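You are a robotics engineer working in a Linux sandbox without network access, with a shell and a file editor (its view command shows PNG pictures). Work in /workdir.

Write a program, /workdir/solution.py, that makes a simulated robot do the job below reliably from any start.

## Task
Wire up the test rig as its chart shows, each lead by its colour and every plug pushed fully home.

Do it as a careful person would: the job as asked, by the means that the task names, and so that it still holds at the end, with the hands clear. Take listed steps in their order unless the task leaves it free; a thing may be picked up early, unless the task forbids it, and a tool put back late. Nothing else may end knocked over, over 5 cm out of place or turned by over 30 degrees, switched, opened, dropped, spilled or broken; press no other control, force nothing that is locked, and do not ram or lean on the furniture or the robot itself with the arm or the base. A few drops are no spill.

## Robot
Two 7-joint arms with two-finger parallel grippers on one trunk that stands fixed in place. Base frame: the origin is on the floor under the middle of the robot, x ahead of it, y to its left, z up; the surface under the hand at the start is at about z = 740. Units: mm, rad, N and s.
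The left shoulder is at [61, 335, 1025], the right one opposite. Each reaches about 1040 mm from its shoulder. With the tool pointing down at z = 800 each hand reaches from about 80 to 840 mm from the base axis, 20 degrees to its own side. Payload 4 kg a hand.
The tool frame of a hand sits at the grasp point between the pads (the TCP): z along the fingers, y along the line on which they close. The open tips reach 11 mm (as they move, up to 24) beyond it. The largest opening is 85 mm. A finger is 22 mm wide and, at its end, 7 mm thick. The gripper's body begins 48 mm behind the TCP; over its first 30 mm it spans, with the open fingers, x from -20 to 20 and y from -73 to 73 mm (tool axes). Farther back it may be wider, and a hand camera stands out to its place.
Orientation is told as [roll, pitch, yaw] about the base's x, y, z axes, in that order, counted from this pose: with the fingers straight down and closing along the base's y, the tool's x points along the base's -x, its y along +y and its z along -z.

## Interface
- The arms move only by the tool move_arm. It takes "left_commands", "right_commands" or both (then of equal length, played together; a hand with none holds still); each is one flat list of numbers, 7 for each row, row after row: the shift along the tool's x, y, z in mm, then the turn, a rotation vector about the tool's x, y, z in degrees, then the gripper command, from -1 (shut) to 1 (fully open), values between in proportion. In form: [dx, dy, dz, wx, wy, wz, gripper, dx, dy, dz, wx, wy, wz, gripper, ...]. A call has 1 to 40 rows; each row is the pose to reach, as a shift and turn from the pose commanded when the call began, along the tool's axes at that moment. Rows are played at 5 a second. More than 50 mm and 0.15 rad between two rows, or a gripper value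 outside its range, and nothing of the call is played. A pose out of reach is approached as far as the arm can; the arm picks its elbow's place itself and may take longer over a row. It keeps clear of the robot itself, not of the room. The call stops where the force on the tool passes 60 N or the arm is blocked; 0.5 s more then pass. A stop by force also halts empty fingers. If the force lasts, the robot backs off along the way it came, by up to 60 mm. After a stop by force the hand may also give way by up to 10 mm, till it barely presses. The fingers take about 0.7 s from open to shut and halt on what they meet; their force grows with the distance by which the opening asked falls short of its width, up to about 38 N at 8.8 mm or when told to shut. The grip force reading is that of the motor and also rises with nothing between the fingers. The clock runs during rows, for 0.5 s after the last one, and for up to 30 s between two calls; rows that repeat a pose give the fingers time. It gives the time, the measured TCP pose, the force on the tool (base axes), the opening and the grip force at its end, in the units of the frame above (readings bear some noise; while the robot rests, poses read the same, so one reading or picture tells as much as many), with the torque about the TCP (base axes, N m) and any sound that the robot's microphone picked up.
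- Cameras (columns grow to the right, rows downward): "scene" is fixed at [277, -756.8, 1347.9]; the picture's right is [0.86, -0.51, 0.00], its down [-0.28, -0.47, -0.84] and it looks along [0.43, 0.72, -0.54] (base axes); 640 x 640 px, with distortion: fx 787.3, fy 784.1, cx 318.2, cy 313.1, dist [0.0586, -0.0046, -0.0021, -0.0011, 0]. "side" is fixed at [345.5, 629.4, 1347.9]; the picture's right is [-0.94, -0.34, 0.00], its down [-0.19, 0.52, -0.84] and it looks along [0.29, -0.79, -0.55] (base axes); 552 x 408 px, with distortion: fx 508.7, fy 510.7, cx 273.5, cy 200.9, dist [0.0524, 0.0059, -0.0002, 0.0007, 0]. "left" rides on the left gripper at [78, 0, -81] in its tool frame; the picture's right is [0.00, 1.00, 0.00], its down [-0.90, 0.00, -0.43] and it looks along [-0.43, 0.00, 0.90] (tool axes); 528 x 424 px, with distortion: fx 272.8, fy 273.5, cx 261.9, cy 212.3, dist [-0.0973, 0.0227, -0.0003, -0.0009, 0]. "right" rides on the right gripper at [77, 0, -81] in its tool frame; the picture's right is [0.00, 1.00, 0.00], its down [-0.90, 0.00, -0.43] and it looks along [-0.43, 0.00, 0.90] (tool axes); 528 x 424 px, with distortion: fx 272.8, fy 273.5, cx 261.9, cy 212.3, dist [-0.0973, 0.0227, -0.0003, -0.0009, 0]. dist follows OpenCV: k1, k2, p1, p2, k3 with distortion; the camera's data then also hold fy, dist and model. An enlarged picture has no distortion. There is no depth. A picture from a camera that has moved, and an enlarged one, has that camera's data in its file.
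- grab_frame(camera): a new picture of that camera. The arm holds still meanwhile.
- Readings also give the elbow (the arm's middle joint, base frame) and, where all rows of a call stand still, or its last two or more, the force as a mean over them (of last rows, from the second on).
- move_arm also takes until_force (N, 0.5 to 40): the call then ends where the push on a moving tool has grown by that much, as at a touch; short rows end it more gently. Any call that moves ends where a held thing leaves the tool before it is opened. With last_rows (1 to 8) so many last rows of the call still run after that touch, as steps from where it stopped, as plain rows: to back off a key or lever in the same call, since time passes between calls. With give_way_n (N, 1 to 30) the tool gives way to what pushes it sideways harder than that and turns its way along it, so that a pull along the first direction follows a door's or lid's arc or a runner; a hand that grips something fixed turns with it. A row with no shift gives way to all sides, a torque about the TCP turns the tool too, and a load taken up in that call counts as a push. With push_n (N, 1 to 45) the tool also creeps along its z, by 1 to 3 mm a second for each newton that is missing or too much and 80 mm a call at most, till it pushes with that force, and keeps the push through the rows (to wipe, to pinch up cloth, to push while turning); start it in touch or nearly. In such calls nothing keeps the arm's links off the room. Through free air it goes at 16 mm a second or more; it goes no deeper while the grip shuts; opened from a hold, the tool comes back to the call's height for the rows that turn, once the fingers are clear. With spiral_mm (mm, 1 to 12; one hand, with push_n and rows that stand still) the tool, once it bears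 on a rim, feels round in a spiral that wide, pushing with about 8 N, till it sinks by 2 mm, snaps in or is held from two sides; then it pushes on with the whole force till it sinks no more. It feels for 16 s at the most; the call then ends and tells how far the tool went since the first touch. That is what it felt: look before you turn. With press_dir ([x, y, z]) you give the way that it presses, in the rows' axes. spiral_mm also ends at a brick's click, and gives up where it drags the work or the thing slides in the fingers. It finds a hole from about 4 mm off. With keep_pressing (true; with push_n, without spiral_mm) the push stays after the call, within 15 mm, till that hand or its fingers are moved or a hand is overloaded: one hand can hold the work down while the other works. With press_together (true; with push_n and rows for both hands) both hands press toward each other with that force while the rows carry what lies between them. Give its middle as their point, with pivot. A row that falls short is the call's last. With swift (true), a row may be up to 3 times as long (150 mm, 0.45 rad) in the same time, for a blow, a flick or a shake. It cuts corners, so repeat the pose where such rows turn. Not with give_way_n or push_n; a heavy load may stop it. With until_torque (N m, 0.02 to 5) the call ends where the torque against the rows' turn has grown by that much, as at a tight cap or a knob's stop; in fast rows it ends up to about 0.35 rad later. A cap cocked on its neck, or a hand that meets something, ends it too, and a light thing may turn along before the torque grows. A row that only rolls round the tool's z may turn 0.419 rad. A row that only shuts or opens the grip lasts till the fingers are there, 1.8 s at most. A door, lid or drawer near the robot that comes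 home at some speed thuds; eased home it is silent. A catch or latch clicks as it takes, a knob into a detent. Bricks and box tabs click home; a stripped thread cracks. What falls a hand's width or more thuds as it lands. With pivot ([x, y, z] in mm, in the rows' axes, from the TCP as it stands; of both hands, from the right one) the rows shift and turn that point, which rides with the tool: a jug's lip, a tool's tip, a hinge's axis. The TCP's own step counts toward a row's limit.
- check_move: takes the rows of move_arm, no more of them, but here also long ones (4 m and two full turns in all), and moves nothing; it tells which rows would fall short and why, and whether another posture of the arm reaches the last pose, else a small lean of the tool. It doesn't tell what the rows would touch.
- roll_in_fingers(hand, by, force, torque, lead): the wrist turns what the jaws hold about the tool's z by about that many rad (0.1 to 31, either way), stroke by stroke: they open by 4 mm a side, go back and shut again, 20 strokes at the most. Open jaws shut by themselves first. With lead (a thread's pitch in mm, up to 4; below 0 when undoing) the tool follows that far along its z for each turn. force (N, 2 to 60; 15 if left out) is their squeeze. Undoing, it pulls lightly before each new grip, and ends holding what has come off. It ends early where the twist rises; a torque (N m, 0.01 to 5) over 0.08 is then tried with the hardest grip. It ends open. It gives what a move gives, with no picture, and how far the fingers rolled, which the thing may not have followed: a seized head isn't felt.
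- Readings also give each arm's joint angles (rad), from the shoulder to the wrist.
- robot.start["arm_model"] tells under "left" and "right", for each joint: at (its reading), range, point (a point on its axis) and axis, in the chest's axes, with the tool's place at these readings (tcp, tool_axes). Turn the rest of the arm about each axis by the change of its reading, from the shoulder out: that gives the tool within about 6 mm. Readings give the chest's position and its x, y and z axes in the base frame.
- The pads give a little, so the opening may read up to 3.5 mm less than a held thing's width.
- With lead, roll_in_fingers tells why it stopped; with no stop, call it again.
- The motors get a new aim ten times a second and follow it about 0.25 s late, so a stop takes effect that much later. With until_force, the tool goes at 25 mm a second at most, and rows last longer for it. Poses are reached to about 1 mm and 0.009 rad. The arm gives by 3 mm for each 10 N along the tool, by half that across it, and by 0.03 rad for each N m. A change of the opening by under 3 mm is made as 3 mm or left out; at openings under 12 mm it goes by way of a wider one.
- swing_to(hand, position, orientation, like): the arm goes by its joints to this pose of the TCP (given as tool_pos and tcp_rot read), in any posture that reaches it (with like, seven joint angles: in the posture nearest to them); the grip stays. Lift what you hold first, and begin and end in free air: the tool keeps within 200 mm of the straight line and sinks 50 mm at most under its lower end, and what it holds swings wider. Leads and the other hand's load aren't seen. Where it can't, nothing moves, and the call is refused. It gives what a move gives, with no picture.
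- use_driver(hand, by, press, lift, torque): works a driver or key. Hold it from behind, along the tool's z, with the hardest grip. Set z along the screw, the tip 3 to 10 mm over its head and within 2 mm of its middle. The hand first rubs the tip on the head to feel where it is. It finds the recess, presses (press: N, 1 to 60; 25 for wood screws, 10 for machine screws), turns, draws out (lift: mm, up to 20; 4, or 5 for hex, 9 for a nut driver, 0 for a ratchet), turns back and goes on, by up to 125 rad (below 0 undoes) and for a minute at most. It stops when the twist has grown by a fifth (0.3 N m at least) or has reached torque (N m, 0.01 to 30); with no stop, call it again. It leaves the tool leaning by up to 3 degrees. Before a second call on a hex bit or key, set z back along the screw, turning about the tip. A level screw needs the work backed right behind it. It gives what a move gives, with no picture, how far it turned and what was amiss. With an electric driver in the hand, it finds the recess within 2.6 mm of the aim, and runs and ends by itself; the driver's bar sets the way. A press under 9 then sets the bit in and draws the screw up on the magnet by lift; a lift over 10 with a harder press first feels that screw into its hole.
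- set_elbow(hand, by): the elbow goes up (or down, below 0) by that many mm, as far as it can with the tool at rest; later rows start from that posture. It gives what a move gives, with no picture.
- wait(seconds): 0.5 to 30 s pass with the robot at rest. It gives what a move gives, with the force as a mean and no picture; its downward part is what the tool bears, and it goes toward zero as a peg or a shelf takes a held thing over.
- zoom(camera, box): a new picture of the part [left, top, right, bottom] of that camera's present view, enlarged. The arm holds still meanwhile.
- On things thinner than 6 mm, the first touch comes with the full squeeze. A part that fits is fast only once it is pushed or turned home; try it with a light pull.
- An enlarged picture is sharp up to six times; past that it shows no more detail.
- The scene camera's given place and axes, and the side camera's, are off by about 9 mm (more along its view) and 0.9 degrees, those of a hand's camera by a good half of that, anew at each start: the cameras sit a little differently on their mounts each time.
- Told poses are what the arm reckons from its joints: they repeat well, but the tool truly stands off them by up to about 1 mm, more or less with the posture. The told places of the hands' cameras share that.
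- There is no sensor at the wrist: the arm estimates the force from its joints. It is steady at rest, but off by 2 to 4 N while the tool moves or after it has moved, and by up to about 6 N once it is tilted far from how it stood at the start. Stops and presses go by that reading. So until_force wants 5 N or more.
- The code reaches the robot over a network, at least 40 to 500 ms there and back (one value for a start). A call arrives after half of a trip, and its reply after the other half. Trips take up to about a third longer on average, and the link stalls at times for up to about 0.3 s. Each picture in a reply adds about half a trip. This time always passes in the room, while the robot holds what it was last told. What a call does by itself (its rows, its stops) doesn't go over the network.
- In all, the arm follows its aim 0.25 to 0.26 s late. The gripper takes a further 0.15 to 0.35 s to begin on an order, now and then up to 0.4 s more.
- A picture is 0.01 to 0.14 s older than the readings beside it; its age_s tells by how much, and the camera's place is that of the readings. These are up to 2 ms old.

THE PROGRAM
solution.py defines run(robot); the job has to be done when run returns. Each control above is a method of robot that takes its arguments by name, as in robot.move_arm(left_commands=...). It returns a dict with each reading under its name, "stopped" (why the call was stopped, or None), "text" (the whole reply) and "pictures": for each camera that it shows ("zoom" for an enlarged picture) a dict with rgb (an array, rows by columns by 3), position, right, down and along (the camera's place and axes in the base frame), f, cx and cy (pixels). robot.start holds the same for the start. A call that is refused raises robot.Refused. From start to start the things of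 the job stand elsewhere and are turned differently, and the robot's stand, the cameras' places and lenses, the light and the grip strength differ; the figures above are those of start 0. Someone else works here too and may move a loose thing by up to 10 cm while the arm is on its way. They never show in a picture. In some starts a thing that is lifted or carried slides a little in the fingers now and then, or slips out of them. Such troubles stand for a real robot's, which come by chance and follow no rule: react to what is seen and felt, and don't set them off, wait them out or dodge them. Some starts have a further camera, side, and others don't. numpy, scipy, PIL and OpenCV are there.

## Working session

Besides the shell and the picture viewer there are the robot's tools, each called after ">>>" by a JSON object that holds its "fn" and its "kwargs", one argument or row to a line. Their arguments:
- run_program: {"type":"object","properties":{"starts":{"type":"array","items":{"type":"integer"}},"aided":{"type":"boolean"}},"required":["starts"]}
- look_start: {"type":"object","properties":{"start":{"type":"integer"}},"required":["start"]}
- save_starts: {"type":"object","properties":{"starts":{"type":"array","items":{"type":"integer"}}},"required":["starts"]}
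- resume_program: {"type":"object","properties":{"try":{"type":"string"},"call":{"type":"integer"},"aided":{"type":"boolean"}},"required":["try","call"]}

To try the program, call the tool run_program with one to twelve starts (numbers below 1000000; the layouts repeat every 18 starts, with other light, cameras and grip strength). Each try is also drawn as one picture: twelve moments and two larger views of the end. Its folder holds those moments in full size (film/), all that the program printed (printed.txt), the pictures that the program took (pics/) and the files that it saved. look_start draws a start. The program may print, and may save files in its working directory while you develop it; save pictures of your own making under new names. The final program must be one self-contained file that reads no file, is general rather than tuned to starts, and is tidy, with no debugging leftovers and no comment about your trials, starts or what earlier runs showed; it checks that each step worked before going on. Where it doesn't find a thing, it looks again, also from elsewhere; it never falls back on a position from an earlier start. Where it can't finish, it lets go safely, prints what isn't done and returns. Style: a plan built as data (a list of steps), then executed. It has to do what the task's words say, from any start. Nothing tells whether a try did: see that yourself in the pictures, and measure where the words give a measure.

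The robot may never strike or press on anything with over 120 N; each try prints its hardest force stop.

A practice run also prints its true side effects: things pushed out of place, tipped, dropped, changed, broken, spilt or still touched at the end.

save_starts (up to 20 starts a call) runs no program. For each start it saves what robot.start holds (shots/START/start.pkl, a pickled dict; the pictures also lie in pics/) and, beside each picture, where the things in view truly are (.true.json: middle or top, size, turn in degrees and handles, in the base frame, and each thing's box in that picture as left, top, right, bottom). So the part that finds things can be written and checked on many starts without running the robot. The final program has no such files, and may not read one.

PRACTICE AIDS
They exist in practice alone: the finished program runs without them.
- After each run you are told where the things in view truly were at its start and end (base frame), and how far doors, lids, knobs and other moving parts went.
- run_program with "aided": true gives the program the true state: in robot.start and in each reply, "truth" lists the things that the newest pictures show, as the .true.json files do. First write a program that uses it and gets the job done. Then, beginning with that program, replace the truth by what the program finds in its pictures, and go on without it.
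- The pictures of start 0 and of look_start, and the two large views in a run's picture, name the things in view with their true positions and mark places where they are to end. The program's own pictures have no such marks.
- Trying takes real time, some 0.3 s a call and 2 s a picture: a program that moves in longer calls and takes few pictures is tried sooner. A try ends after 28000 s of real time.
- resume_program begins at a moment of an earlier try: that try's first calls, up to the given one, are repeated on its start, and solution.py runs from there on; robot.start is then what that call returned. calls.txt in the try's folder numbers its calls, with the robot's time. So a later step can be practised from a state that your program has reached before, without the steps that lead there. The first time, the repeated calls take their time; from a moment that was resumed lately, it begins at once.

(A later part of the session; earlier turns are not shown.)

```bash
cd /workdir && sed -n 620,1200p solution.py
```

```text
            scores = np.sqrt(sum(view.read(image, points) for view, image in zip(views, inks))).sum(1)
            trials.append((scores.max(), angle, scores.argmax()))
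        _, yaw, best = max(trials)
        middle = feet[best]
    return pose(turn("z", yaw), middle)


def read_chart(views, chart):
    """The two sockets of each colour, by the colours of the chart's dots."""
    wiring = {colour: [] for colour in COLOURS}
    patch = grid(*[np.arange(-4, 5)] * 2).reshape(-1, 2)
    for name, place in CHART_DOTS.items():
        points = carry(chart, on_chart(patch + place))
        votes = {colour: sum(view.read(view.likeness((hue, 1.3 * spread, 0.25)), points).mean() for view in views)
                 for colour, (hue, spread, _) in COLOURS.items()}
        if max(votes.values()) < 0.25:
            raise Trouble("the chart's dot for %s can't be made out" % name)
        wiring[max(votes, key=votes.get)].append(name)
    if any(len(ends) != 2 or (ends[0] in SLOTS) != (ends[1] in SLOTS) for ends in wiring.values()):
        raise Trouble("the chart's colours do not pair up")
    return wiring


# --------------------------------------------------------------------------
# Finding a lead that lies on the table
# --------------------------------------------------------------------------

LEAD_LENGTH = 268.0  # of its coloured part
CORD_Z = TABLE_Z + 2.0


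def box(xs, ys, zs):
    return grid(xs, ys, zs).reshape(-1, 3)


HOUSINGS = {
    "motor": box((-58, 52), (-120, -59), (BOARD_Z, 31)),
    "controller": box((-42, 42), (-14, 68), (BOARD_Z, 7)),
    "receiver": box((-66, -22), (104, 169), (BOARD_Z, -15)),
    "servo": box((22, 54), (110, 182), (BOARD_Z, 22)),
}


def on_board(rig, points):
    x, y, _ = carry(inverse(rig), points).T
    return (BOARD_X[0] < x) & (x < BOARD_X[1]) & (BOARD_Y[0] < y) & (y < BOARD_Y[1])


def blank(image, view, points):
    """Clear an image where a convex thing stands in the view."""
    if ((points - view.eye) @ view.frame[:3, 2]).min() > 20:
        cv2.fillConvexPoly(image, cv2.convexHull(np.clip(view.project(points), -9999, 9999).astype(np.int32)), 0)


def cord_likeness(view, colour):
    """Likeness to a colour that also takes in cords which blur has made pale."""
    if ("cord", colour) not in view.cache:
        if "against" not in view.cache:
            ground = cv2.medianBlur(view.rgb, 2 * int(view.focal[0] / 22) + 1).astype(np.float32) + 1
            smooth = cv2.GaussianBlur(view.rgb.astype(np.float32), (0, 0), 0.8) + 1
            tint = cv2.cvtColor(ground / view.camera.white, cv2.COLOR_RGB2HSV)
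            pale = (tint[..., 1] < 0.25) & (tint[..., 2] > 0.35)
            view.cache["against"] = cv2.split(cv2.cvtColor(smooth / ground, cv2.COLOR_RGB2HSV)), pale
        (h, s, v), pale = view.cache["against"]
        hue, spread, least = COLOURS[colour]
        faint = (np.abs(wrap(h - hue)) < 1.4 * spread) * ramp(s, 0.5 * least, 0.07) * (v > 0.4) * pale
        view.cache["cord", colour] = np.maximum(faint, view.likeness(COLOURS[colour])).astype(np.float32)
    return view.cache["cord", colour].copy()


def longest_path(mask, strength):
    """The cells along the middle of a thin shape, from end to end."""
    cells = np.argwhere(mask)
    pairs = cKDTree(cells).query_pairs(1.5, output_type="ndarray")
    steps = np.linalg.norm(cells[pairs[:, 0]] - cells[pairs[:, 1]], axis=1)
    toll = 1 / (0.15 + strength[mask][pairs].mean(1)) ** 2
    plain, weighted = (coo_matrix((costs, pairs.T), (len(cells),) * 2).tocsr() for costs in (steps, steps * toll))
    first = dijkstra(plain, False, 0).argmax()
    path = [dijkstra(plain, False, first).argmax()]
    before = dijkstra(weighted, False, first, return_predecessors=True)[1]
    while path[-1] != first:
        path.append(before[path[-1]])
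    return cells[path]


def opened(shape, seen):
    """The shape of a lead; where its plugs touch or its ends cross, the loop is cut between them."""
    holes = np.argwhere(binary_fill_holes(shape) & ~shape)
    plugs = np.argwhere(cv2.morphologyEx(seen * shape, cv2.MORPH_OPEN, disc(3)))
    if not len(holes) or not len(plugs):
        return shape
    start = holes[np.linalg.norm(holes - plugs.mean(0), axis=1).argmin()]
    end = start + 150 * unit(plugs.mean(0) - holes.mean(0) + 1e-6)
    parts = cv2.line(shape.astype(np.uint8), start[::-1].tolist(), end[::-1].astype(int).tolist(), 0, 2)
    _, labels, stats, _ = cv2.connectedComponentsWithStats(parts)
    return labels == 1 + stats[1:, cv2.CC_STAT_AREA].argmax()


def evenly(line):
    """A line with a point at every millimetre."""
    run = np.r_[0, np.cumsum(np.linalg.norm(np.diff(line, axis=0), axis=1))]
    return np.stack([np.interp(np.arange(0, run[-1] + 1e-6), run, column) for column in line.T], 1)


def blurred_cord(view, colour, near):
    return cv2.GaussianBlur(cord_likeness(view, colour), (0, 0), 1.2 * view.scale(near))


def cord_shift(view, colour, points):
    """The small shift that lays points of a cord onto it in a new view, or None if there is none."""
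    image = blurred_cord(view, colour, points[0])
    points = points[view.holds(view.project(points), 20)]
    shifts = box(np.arange(-8, 8.1, 0.5), np.arange(-8, 8.1, 0.5), [0])
    scores = view.read(image, shifts[:, None] + points).sum(1) / max(len(points), 30)
    best = (scores - 0.004 * np.linalg.norm(shifts, axis=1)).argmax()
    return shifts[best] if scores[best] > 0.45 else None


def true_line(line, eye, views, colour):
    """A line that was traced on the table's plane, each point raised along its ray to where other views show it."""
    heights, rays = np.arange(0.0, 90.0, 1.5), eye - line
    points = line[:, None] + rays[:, None] * (heights / rays[:, 2:])[..., None]
    costs = 0.004 * heights - sum(view.read(blurred_cord(view, colour, line[0]), points) for view in views)
    climbs, totals = 0.25 * np.abs(heights[:, None] - heights) ** 1.5, [costs[0]]
    for cost in costs[1:]:
        totals.append(cost + (totals[-1] + climbs).min(1))
    levels = [totals[-1].argmin()]
    for total in totals[-2::-1]:
        levels.append((total + climbs[levels[-1]]).argmin())
    return evenly(gaussian_filter1d(points[np.arange(len(line)), levels[::-1]], 3, 0, mode="nearest"))


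class TableMap:
    """The leads' colours as seen from above, a cell for each millimetre."""

    def __init__(self, views, rig, chart, middle, reach):
        self.views, self.rig, self.chart = views, rig, chart
        spans = [np.arange(-half, half) + centre for centre, half in zip(middle, reach)]
        self.plane = grid(*spans, [CORD_Z])[:, :, 0]
        self.pixels = [view.project(self.plane) for view in views]

    def colour(self, colour):
        layers = []
        for view, pixels in zip(self.views, self.pixels):
            image = cord_likeness(view, colour)
            blank(image, view, carry(self.chart, on_chart(CHART_CORNERS)))
            if colour in ("blue", "purple"):
                blank(image, view, carry(self.rig, HOUSINGS["receiver"]))
            if colour == "blue":
                blank(image, view, carry(self.rig, HOUSINGS["motor"]))
            layers.append(sample(image, pixels))
        return np.max(layers, axis=0)

    def hints(self, colour):
        """Places where plugs and cord of this colour gather, the likeliest first."""
        strength = self.colour(colour)
        strength = np.maximum(strength - cv2.dilate(cv2.morphologyEx(strength, cv2.MORPH_OPEN, disc(9)), disc(5)), 0)
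        strength = cv2.morphologyEx(strength, cv2.MORPH_OPEN, disc(1)) ** 2
        mass, places = cv2.blur(strength, (120, 120)) * 120 ** 2, []
        while mass.max() > 60 and len(places) < 3:
            cell = np.unravel_index(mass.argmax(), mass.shape)
            near = np.linalg.norm(self.plane - self.plane[cell], axis=-1)
            weights = strength * (near < 90)
            places.append((self.plane * weights[..., None]).sum((0, 1)) / weights.sum())
            mass[near < 150] = 0
        return places

    def trace(self, colour):
        """The line of the thin shape of this colour that is most like a lead, or None."""
        strength = self.colour(colour)
        seen = (strength > 0.5).astype(np.uint8)
        _, labels, stats, _ = cv2.connectedComponentsWithStats(seen)
        seen = seen * (stats[labels, cv2.CC_STAT_AREA] >= 14).astype(np.uint8)
        _, labels, stats, _ = cv2.connectedComponentsWithStats(cv2.dilate(seen, disc(6)))
        strength, lines = cv2.GaussianBlur(strength, (0, 0), 2.0), []
        for label in 1 + np.argsort(-stats[1:, cv2.CC_STAT_AREA])[:6]:
            shape = opened(labels == label, seen)
            line = evenly(gaussian_filter1d(self.plane[tuple(longest_path(shape, strength).T)], 3, 0, mode="nearest"))
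            if len(line) > 50 and 1.0 < seen[shape].sum() / len(line) < 11.0:
                lines.append(line[6:-6])
        return min(lines, key=lambda line: abs(len(line) - LEAD_LENGTH), default=None)

    def clear_spot(self, wanted):
        """The place near a wanted one that has the most bare table around it."""
        bare = np.max([sample(ramp(-view.hsv()[..., 1], -0.25, 0.05) * ramp(view.hsv()[..., 2], 0.45, 0.1), pixels)
                       for view, pixels in zip(self.views, self.pixels)], axis=0) > 0.5
        bare &= np.max([self.colour(colour) for colour in COLOURS], axis=0) < 0.5
        room = np.minimum(cv2.distanceTransform(bare.astype(np.uint8), cv2.DIST_L2, 3), 90)
        worth = room - 0.35 * np.linalg.norm((self.plane - wanted) * [2, 1, 0], axis=-1)
        return self.plane[np.unravel_index(worth.argmax(), worth.shape)]

    def points(self, colour):
        seen = (self.colour(colour) > 0.5).astype(np.uint8)
        return self.plane[cv2.morphologyEx(seen, cv2.MORPH_OPEN, np.ones((2, 2))) > 0][::3]


# --------------------------------------------------------------------------
# Finding and measuring a plug
# --------------------------------------------------------------------------

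def solid(halves, corner, low, high, chamfer):
    """Corner points of a bar with a rounded outline and chamfered ends."""
    angles = np.radians(np.arange(5, 360, 10))
    ring = np.c_[np.cos(angles), np.sin(angles)]
    core = np.sign(ring) * np.subtract(halves, corner)
    levels = ((chamfer, low), (0, low + chamfer), (0, high - chamfer), (chamfer, high))
    return np.vstack([np.c_[core + ring * (corner - cut), np.full(len(ring), z)] for cut, z in levels])


class Kind:
    """A kind of plug. Its frame lies in the body's front, z toward the cord, y across the width."""

    def __init__(self, flat, halves, corner, length, nose_halves, nose, cord, pinched):
        self.flat, self.width, self.length, self.nose, self.cord = flat, 2 * halves[1], length, nose, cord
        self.halves, self.pinched = halves, pinched
        self.tip = np.array([0.0, 0.0, -nose])
        self.body = solid(halves, corner, 0.0, length, 0.5)
        self.pin = solid(nose_halves, min(nose_halves), -nose, 0.5, 0.3)


ROUND = Kind(False, (5.15, 5.15), 5.15, 23.5, (2.4, 2.4), 13.0, 2.5, 3.5)
FLAT = Kind(True, (3.5, 5.5), 0.8, 19.8, (1.5, 4.0), 8.5, 1.5, 1.0)


def upright(yaw, axis=UP):
    """A plug's rotation: z along an axis, x as near to a heading as that allows."""
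    y = unit(np.cross(axis, turn("z", yaw)[:, 0]))
    return np.stack([np.cross(y, unit(axis)), y, unit(axis)], 1)


def hidden(view, points, margin=0.8):
    """Which points a finger of either hand hides."""
    result = np.zeros(points.shape[:-1], bool)
    for hand, tool in view.tools.items():
        gap, back = view.widths[hand] / 2, inverse(tool)
        eye = carry(back, view.eye)
        rays = carry(back, points) - eye + 1e-9
        for low, high in (((-11, gap, -48), (11, gap + 7.5, 24)), ((-8, gap + 7, -48), (8, gap + 16, 13))):
            for side in ([1, 1, 1], [1, -1, 1]):
                first = (np.subtract(low, margin) * side - eye) / rays
                second = (np.add(high, margin) * side - eye) / rays
                enter, leave = np.minimum(first, second).max(-1), np.maximum(first, second).min(-1)
                result |= (enter < leave) & (enter < 1) & (leave > 0)
    return result


def plug_scores(view, colour, kind, places, axis, half):
    """From 0 to 1, how much a view looks like a plug's body at each place."""
    middle = places.mean(0)
    sight = unit(middle - view.eye)
    across = unit(np.cross(axis, sight))
    bulge = 0.7 * half * min(abs(sight @ axis) / np.linalg.norm(np.cross(axis, sight)), 2.0)
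    image = cv2.GaussianBlur(view.likeness(COLOURS[colour]), (0, 0), 0.9 * view.scale(middle))

    def mean(sides, heights):
        spots = grid(sides, heights).reshape(-1, 2) @ np.array([across, axis])
        return view.read(image, places[:, None] + spots).mean(1)

    along = np.linspace(2.0 - bulge, kind.length - 2.0 + bulge, 4)
    inside = mean([-0.7 * half], along) * mean([0.7 * half], along)
    beside = mean([-half - 1.8, half + 1.8], along)
    ends = mean([-0.75 * half, 0.75 * half], [-2 - bulge, kind.length + 2.5 + bulge])
    return inside * (1 - 0.6 * beside) * (1 - 0.8 * ends)


def search_plugs(view, colour, kind, guess, reach):
    """Rough poses of the plugs that stand about as guessed, within reach of it across the line of sight."""
    sight = unit(guess[:3, 3] - view.eye)
    across = unit(np.cross(guess[:3, 2], sight))
    span = np.arange(-reach, reach + 1, 1.5 if reach < 80 else 2.0)
    ahead = guess[:3, 3] - view.eye + grid(span, span).reshape(-1, 2) @ np.array([across, np.cross(sight, across)])
    ahead = ahead[view.holds(view.project(view.eye + ahead))]
    trials = [(view.eye + ahead * factor, spin(np.radians(angle) * sight) @ guess[:3, 2], half)
              for factor in (0.82, 1.0, 1.2) + (1.45,) * (reach > 40)
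              for angle in (0, -14, 14) + (-32, 32, -50, 50, -68, 68) * (reach > 40) for half in set(kind.halves)]
    scores = np.array([plug_scores(view, colour, kind, *trial) for trial in trials])
    found = []
    while scores.max() > 0.3 and len(found) < 3:
        trial, best = np.unravel_index(scores.argmax(), scores.shape)
        places, axis, _ = trials[trial]
        found.append(pose(upright(heading(guess[:3, 0]), axis), places[best]))
        gaps = ahead - ahead[best]
        scores[:, (np.abs(gaps @ across) < 9) & (np.linalg.norm(gaps, axis=1) < 20)] = 0
    return found


def outline(view, plug, shape, count):
    """Points of a solid's outline in the plug's frame, their pixels and outward normals."""
    corners = view.project(carry(plug, shape))
    order = cv2.convexHull(corners.astype(np.float32), returnPoints=False)[:, 0]
    order = np.r_[order, order[0]]
    run = np.r_[0, np.cumsum(np.linalg.norm(np.diff(corners[order], axis=0), axis=1))]
    stops = np.linspace(0, run[-1], count, endpoint=False)
    points = np.stack([np.interp(stops, run, column) for column in shape[order].T], 1)
    pixels = view.project(carry(plug, points))
    normals = unit((np.roll(pixels, -1, 0) - np.roll(pixels, 1, 0))[:, ::-1] * [1, -1] + 1e-9)
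    return points, pixels, normals * np.sign(((pixels - pixels.mean(0)) * normals).sum())


def edges_near(view, likeness, pixels, normals, scale, reach):
    """The pixels where a colour ends, sought along the normals, and their worth from 0 to 1."""
    steps = np.linspace(-reach, reach, 41)

    def profile(image, shift):
        return sample(image, pixels[:, None] + normals[:, None] * ((steps + shift) * scale)[:, None])

    near, far = max(reach / 20, 1.0 / scale), max(0.5, 2.5 / scale, reach / 4)
    change = np.linalg.norm(profile(view.tone(), near) - profile(view.tone(), -near), axis=-1)
    worth = profile(likeness, -far) * (1 - 0.7 * profile(likeness, far))
    best = (np.sqrt(change) * worth * np.exp(-0.5 * (steps / reach) ** 2)).argmax(1)
    weights = (change ** 2 + 1e-9) * (np.abs(steps - steps[best, None]) <= 1.5 * near)
    offsets = scale * (weights * steps).sum(1) / weights.sum(1)
    return pixels + normals * offsets[:, None], (worth * ramp(change, 0.03, 0.02))[np.arange(len(best)), best]


def plug_edges(view, colour, kind, plug, reach):
    """For the points of a plug's outline that are in sight: the edges found, their normals and worth."""
    scale = view.scale(plug[:3, 3])
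    body, pin = outline(view, plug, kind.body, 90), outline(view, plug, kind.pin, 40)
    root = view.project(carry(plug, box([0], [0], kind.length + np.arange(0, 10))))
    off_cord = np.linalg.norm(body[1][:, None] - root, axis=-1).min(1) > (kind.cord + 1.0) * scale
    off_body = ((pin[1][:, None] - body[1]) * body[2]).sum(-1).max(1) > 1.5 * scale
    metal = 1 - ramp(view.hsv()[..., 2], 0.4, 0.1) if kind.flat else view.likeness(BRASS)
    parts = []
    for (points, pixels, normals), likeness, free in ((body, view.likeness(COLOURS[colour]), off_cord),
                                                      (pin, metal, off_body & (reach <= 2))):
        edges, worth = edges_near(view, likeness, pixels, normals, scale, reach)
        keep = free & view.holds(pixels, 3) & ~hidden(view, carry(plug, points))
        parts.append((points[keep], edges[keep], normals[keep], worth[keep]))
    return [np.concatenate(column) for column in zip(*parts)]


def fit_plug(views, colour, kind, plug, prior=None):
    """Fit a plug's pose to its outline. Returns it, and for each view how well each point in sight agrees.

    A prior gives further misses for a pose, in units of their spread.
    """
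    for reach in (4.0, 4.0, 3.0, 2.0, 1.2, 0.8):
        found = [plug_edges(view, colour, kind, plug, reach) for view in views]

        def moved(x):
            return plug @ pose(spin(x[3:] / 20), x[:3])

        def misses(trial):
            return [((view.project(carry(trial, points)) - edges) * normals).sum(1) / view.scale(plug[:3, 3])
                    for view, (points, edges, normals, _) in zip(views, found)]

        def costs(x):
            trial = moved(x)
            off = np.concatenate(misses(trial))
            off = np.concatenate([part[3] for part in found]) * off / (1 + (off / (0.2 * reach)) ** 2) ** 0.3
            return np.r_[off / 0.25, x / 12, prior(trial) if prior else []]

        plug = moved(least_squares(costs, np.zeros(6), method="lm", max_nfev=50).x)
    return plug, [ramp(part[3], 0.2, 0.1) * np.exp(-(miss / 0.3) ** 2) for miss, part in zip(misses(plug), found)]


def near_to(expected, shifts, degrees):
    """A prior: the spreads of a plug's shifts and turns from an expected pose, in that pose's axes."""
    back = inverse(expected)

    def prior(plug):
        gap = back @ plug
        return np.r_[gap[:3, 3] / shifts, np.degrees(spin_of(gap[:3, :3])) / degrees]
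    return prior


def find_plugs(view, colour, kind, guess, reach):
    """The poses of the plugs that one view shows near a guess; their size tells how far off they are."""
    starts = [rough @ pose(turn("z", twist)) for rough in search_plugs(view, colour, kind, guess, reach)
              for twist in ((-20, 20, -68, 68) if kind.flat else (0,))]
    fits = [fit_plug([view], colour, kind, start, near_to(start, 40.0, (15.0, 10.0, 20.0))) for start in starts]
    plugs, sights = [], []
    for plug, (agree,) in sorted(fits, key=lambda fit: -fit[1][0].sum()):
        sight = carry(plug, [0, 0, kind.length / 2]) - view.eye
        likely = (agree.sum() > max(45, 0.58 * len(agree)) and abs(unit(sight) @ plug[:3, 2]) < 0.93
                  and 0.6 < np.linalg.norm(plug[:3, 3] - view.eye) / np.linalg.norm(guess[:3, 3] - view.eye) < 1.42)
        if likely and all(np.linalg.norm(np.cross(sight, other)) > 7 for other in sights):
            plugs.append(plug)
            sights.append(unit(sight))
    return plugs


# --------------------------------------------------------------------------
# Where the hands go
# --------------------------------------------------------------------------

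HUB = np.array([555.0, 0.0, 1010.0])  # where plugs pass from hand to hand, in free air
TRAVEL_Z = 960.0
OPEN = 26.0
STRETCH = (295.0, 700.0)
CROWDED = 60.0  # the cost of a grip whose fingers would land on another cord


def inward(hand, degrees):
    """The yaw that points a hand's fingers toward the other side."""
    return -SIDE[hand] * degrees


def rest_pose(hand):
    return pose(aim(inward(hand, 12), 22), [500, SIDE[hand] * 260, 1020])


def overview_pose(hand, shift=(0, 0, 0)):
    return pose(aim(0, 5), np.add((520, 190, 1040), shift) * [1, SIDE[hand], 1])


def raised(tool):
    return shifted(tool, UP * max(0.0, TRAVEL_Z - tool[2, 3]))


def alone_at(hand, tool):
    """Poses for both hands: one at work, the other at rest and out of its way."""
    other = OTHER[hand]
    for out in (0, 80, 160):
        rest = shifted(rest_pose(other), [0, SIDE[other] * out, 0])
        if min(hands_gap(rest, tool), hands_gap(rest, raised(tool))) > 45:
            break
    return {hand: tool, other: rest}


def within_reach(hand, *tools):
    return all(STRETCH[0] < stretch(hand, tool) < STRETCH[1] for tool in tools)


def grip_on(kind, lean=50.0):
    """The tool's pose in a plug's frame: the pads on its body, clear of its front."""
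    return tool_at(aim(0, lean), [0.5, 0.0, 6.5 if kind.flat else 7.5])


def in_front(grip, plug):
    """Where the fingers come in. A plug that sticks out sideways has a hook in its cord, which they must pass."""
    return grip @ pose(None, [18 * ramp(np.degrees(np.arccos(np.clip(plug[2, 2], -1, 1))), 42, 10), 0, 0])


def squared(held):
    """A plug's pose in the tool's frame, once the pads have centred it and set it straight."""
    axis, across = unit(held[:3, 2] * [1, 0, 1]), np.array([0.0, 1.0, 0.0])
    return pose(np.stack([np.cross(across, axis), across, axis], 1), held[:3, 3] * [1, 0, 1])


def holds_well(kind, held):
    """Whether the pads have enough of a plug, and leave its front free."""
    tool = inverse(held)
    ahead, _, height = carry(tool, PAD_CORNER)
    lean = np.arctan2(tool[0, 2], -tool[2, 2])
    covered = kind.length - height - (ahead / np.tan(lean) if ahead > 0 else -ahead * np.tan(lean))
    return height > 2.0 and covered > 2.0 and 20 < np.degrees(lean) < 64


class Room:
    """The rig, its wiring and the chart, as points that the hands keep away from."""

    def __init__(self, rig, chart, wired):
        blocks = [(BOARD_X, BOARD_Y, (BOARD_Z, BOARD_Z))] + [zip(c.min(0), c.max(0)) for c in HOUSINGS.values()]
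        for names in wired:
            ends = np.array([SOCKETS[name] for name in names])
            blocks.append(zip(ends.min(0) - [15, 8, 0], ends.max(0) + [15, 8, 90]))
        points = [carry(rig, box(*[np.linspace(low, high, int((high - low) / 8) + 2) for low, high in block]))
                  for block in blocks]
        face = grid(np.arange(-210, 211, 10), np.arange(0, 301, 10)).reshape(-1, 2)
        self.points = np.vstack(points + [carry(chart, on_chart(face))])
        self.trees = {}

    def gap(self, tool, floor=0.0):
        """The room between a hand and all that is higher than a floor."""
        floor = 4 * round(floor / 4)
        if floor not in self.trees:
            self.trees[floor] = cKDTree(self.points[self.points[:, 2] > floor])
        return (self.trees[floor].query(carry(tool, HAND_BALLS[:, :3]))[0] - HAND_BALLS[:, 3]).min()


def cord_grips(line, others, room):
    """Ways to pinch a lying cord, as cost, hand, tool pose and how far that is from the cord's middle.

    Near the bend and clear of all else is best.
    """
    middle, grips = len(line) // 2, []
    outward = unit(2 * line[middle] - line[middle - 40] - line[middle + 40] + 1e-6)
    out = line[middle - 20:middle + 21] @ outward
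    bend = middle - 20 + int(round(np.nonzero(out > out.max() - 3)[0].mean()))
    for index in range(35 + (bend - 35) % 6, len(line) - 35, 6):
        spot, along = line[index] - UP * (CORD_Z - TABLE_Z), unit(line[index + 8] - line[index - 8])
        strangers = np.vstack([others, line[:index - 35], line[index + 35:]])
        slants = [(30, 0), (15, 0)] + [(20, roll) for roll in (20, -20, 32, -32) if spot[2] > TABLE_Z + 16]
        for yaw in (heading(along), heading(-along)):
            near = np.abs((strangers - spot) @ turn("z", yaw))
            crowded = ((near[:, 0] < 17) & (near[:, 1] < 24)).sum() > 1
            for lean, roll in slants if abs(yaw) < 125 and abs(along[2]) < 0.6 else ():
                tool = tool_at(aim(yaw, lean, roll), spot - turn("z", yaw)[:, 0])
                cost = abs(index - bend) + (30 - lean) / 3 + abs(roll) + max(0, abs(yaw) - 55) / 2 + CROWDED * crowded
                if room.gap(tool, spot[2] + 5) > 2:
                    grips += [(cost + max(0, inward(hand, yaw) - 45) + max(0, 60 - SIDE[hand] * spot[1]) / 8,
                               hand, tool, abs(index - middle)) for hand in HANDS if within_reach(hand, tool)]
    return sorted(grips, key=lambda grip: grip[0])


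def plug_grips(hand, kind, plug, yaw, lean):
    """Tool poses that take a hanging plug from about a heading, each with a cost for how ill it fits the plug."""
    easy = pose(upright(yaw)) @ grip_on(kind, lean)
    tilt = np.cross(plug[:3, 2], UP)
    tilt = unit(tilt + 1e-9) * np.arccos(np.clip(plug[2, 2], -1, 1))
    if kind.flat:
        faces = [(plug[:3, :3] @ turn("z", side + slack), 1.2 * abs(slack))
                 for side in (0, 180) for slack in (0, -10, 10, -22, 22)]
    else:
        faces = [(upright(yaw + inward(hand, more), plug[:3, 2]), 0.0) for more in (0, 10, 20, -12, -25, -45)]
    for face, misfit in faces:
        for righted in np.radians([0, 10, 20]):
            frame = pose(spin(tilt * min(1.0, righted / np.linalg.norm(tilt + 1e-9))) @ face, plug[:3, 3])
            for more in (0, 6, -6):
                tool = frame @ grip_on(kind, lean + more)
                awkward = 1.5 * max(0.0, angle_between(tool, easy) - 35)
                yield misfit + np.degrees(righted) + abs(more) + awkward, tool


def watch_poses(hand, point, room, other):
    """Poses from which an empty hand sees a point of the rig from low down and from its own side."""
    tools = [tool_seeing(aim(inward(hand, yaw), lean), point, distance, angle)
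             for distance in (330, 290, 390) for lean, angle in ((40, 28), (30, 28)) for yaw in (38, 48, 28)]
    return [tool for tool in tools if within_reach(hand, tool) and room.gap(tool) > 20 and hands_gap(tool, other) > 25]


# --------------------------------------------------------------------------
# The steps of the job
# --------------------------------------------------------------------------

PATIENCE = 3  # failures of one step, after which its lead is taken anew
GIVE_UP = 12  # failures with one lead


class Lead:
    """A lead, its two sockets by the hand that serves each, and how far it has come."""

    def __init__(self, colour, ends):
        self.colour = colour
        self.kind = FLAT if ends[0] in SLOTS else ROUND
        self.sockets = dict(zip(HANDS, sorted(ends, key=lambda name: -SOCKETS[name][1])))
        self.seen_at = None  # where it last lay
        self.by_cord = None  # the hand that holds its cord
        self.off_middle = 0.0  # how far from its middle the cord is held
        self.held = {}  # by hand: the plug's pose in the tool's frame
        self.home = set()  # the hands whose plugs are fully in
        self.loose = set()  # the hands whose plugs stand in their sockets, but not fully in
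        self.afresh = False  # whether it is to be put down and taken anew
        self.in_the_way = False  # whether it is to be taken off another lead
        self.laid_down = False

    def in_hand(self):
        return bool(self.held or self.by_cord)


class Job:
    def __init__(self, robot):
        self.arms = Arms(robot)
        self.rig = self.chart = self.table = None
        self.wide = []  # the views in which the board was found
        self.leads = []
        self.step = None  # the step under way
        self.failures = Counter()  # by step
        self.upset = False  # whether a step has just failed
        self.surveyed = self.inspected = self.clear = False

    @property
    def retry(self):
        """How often the step under way has failed."""
        return self.failures[self.step]

    def socket(self, name):
        return self.rig @ pose(None, SOCKETS[name])

    def free_sockets(self):
        taken = [lead.sockets[hand] for lead in self.leads for hand in lead.home | lead.loose]
        return [name for name in SOCKETS if name not in taken]

    def room(self):
        return Room(self.rig, self.chart, [lead.sockets.values() for lead in self.leads if len(lead.home) == 2])

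    def travel(self, goals, rest=0):
        """Take hands to poses by a way that is high over the table."""
        arms = self.arms
```

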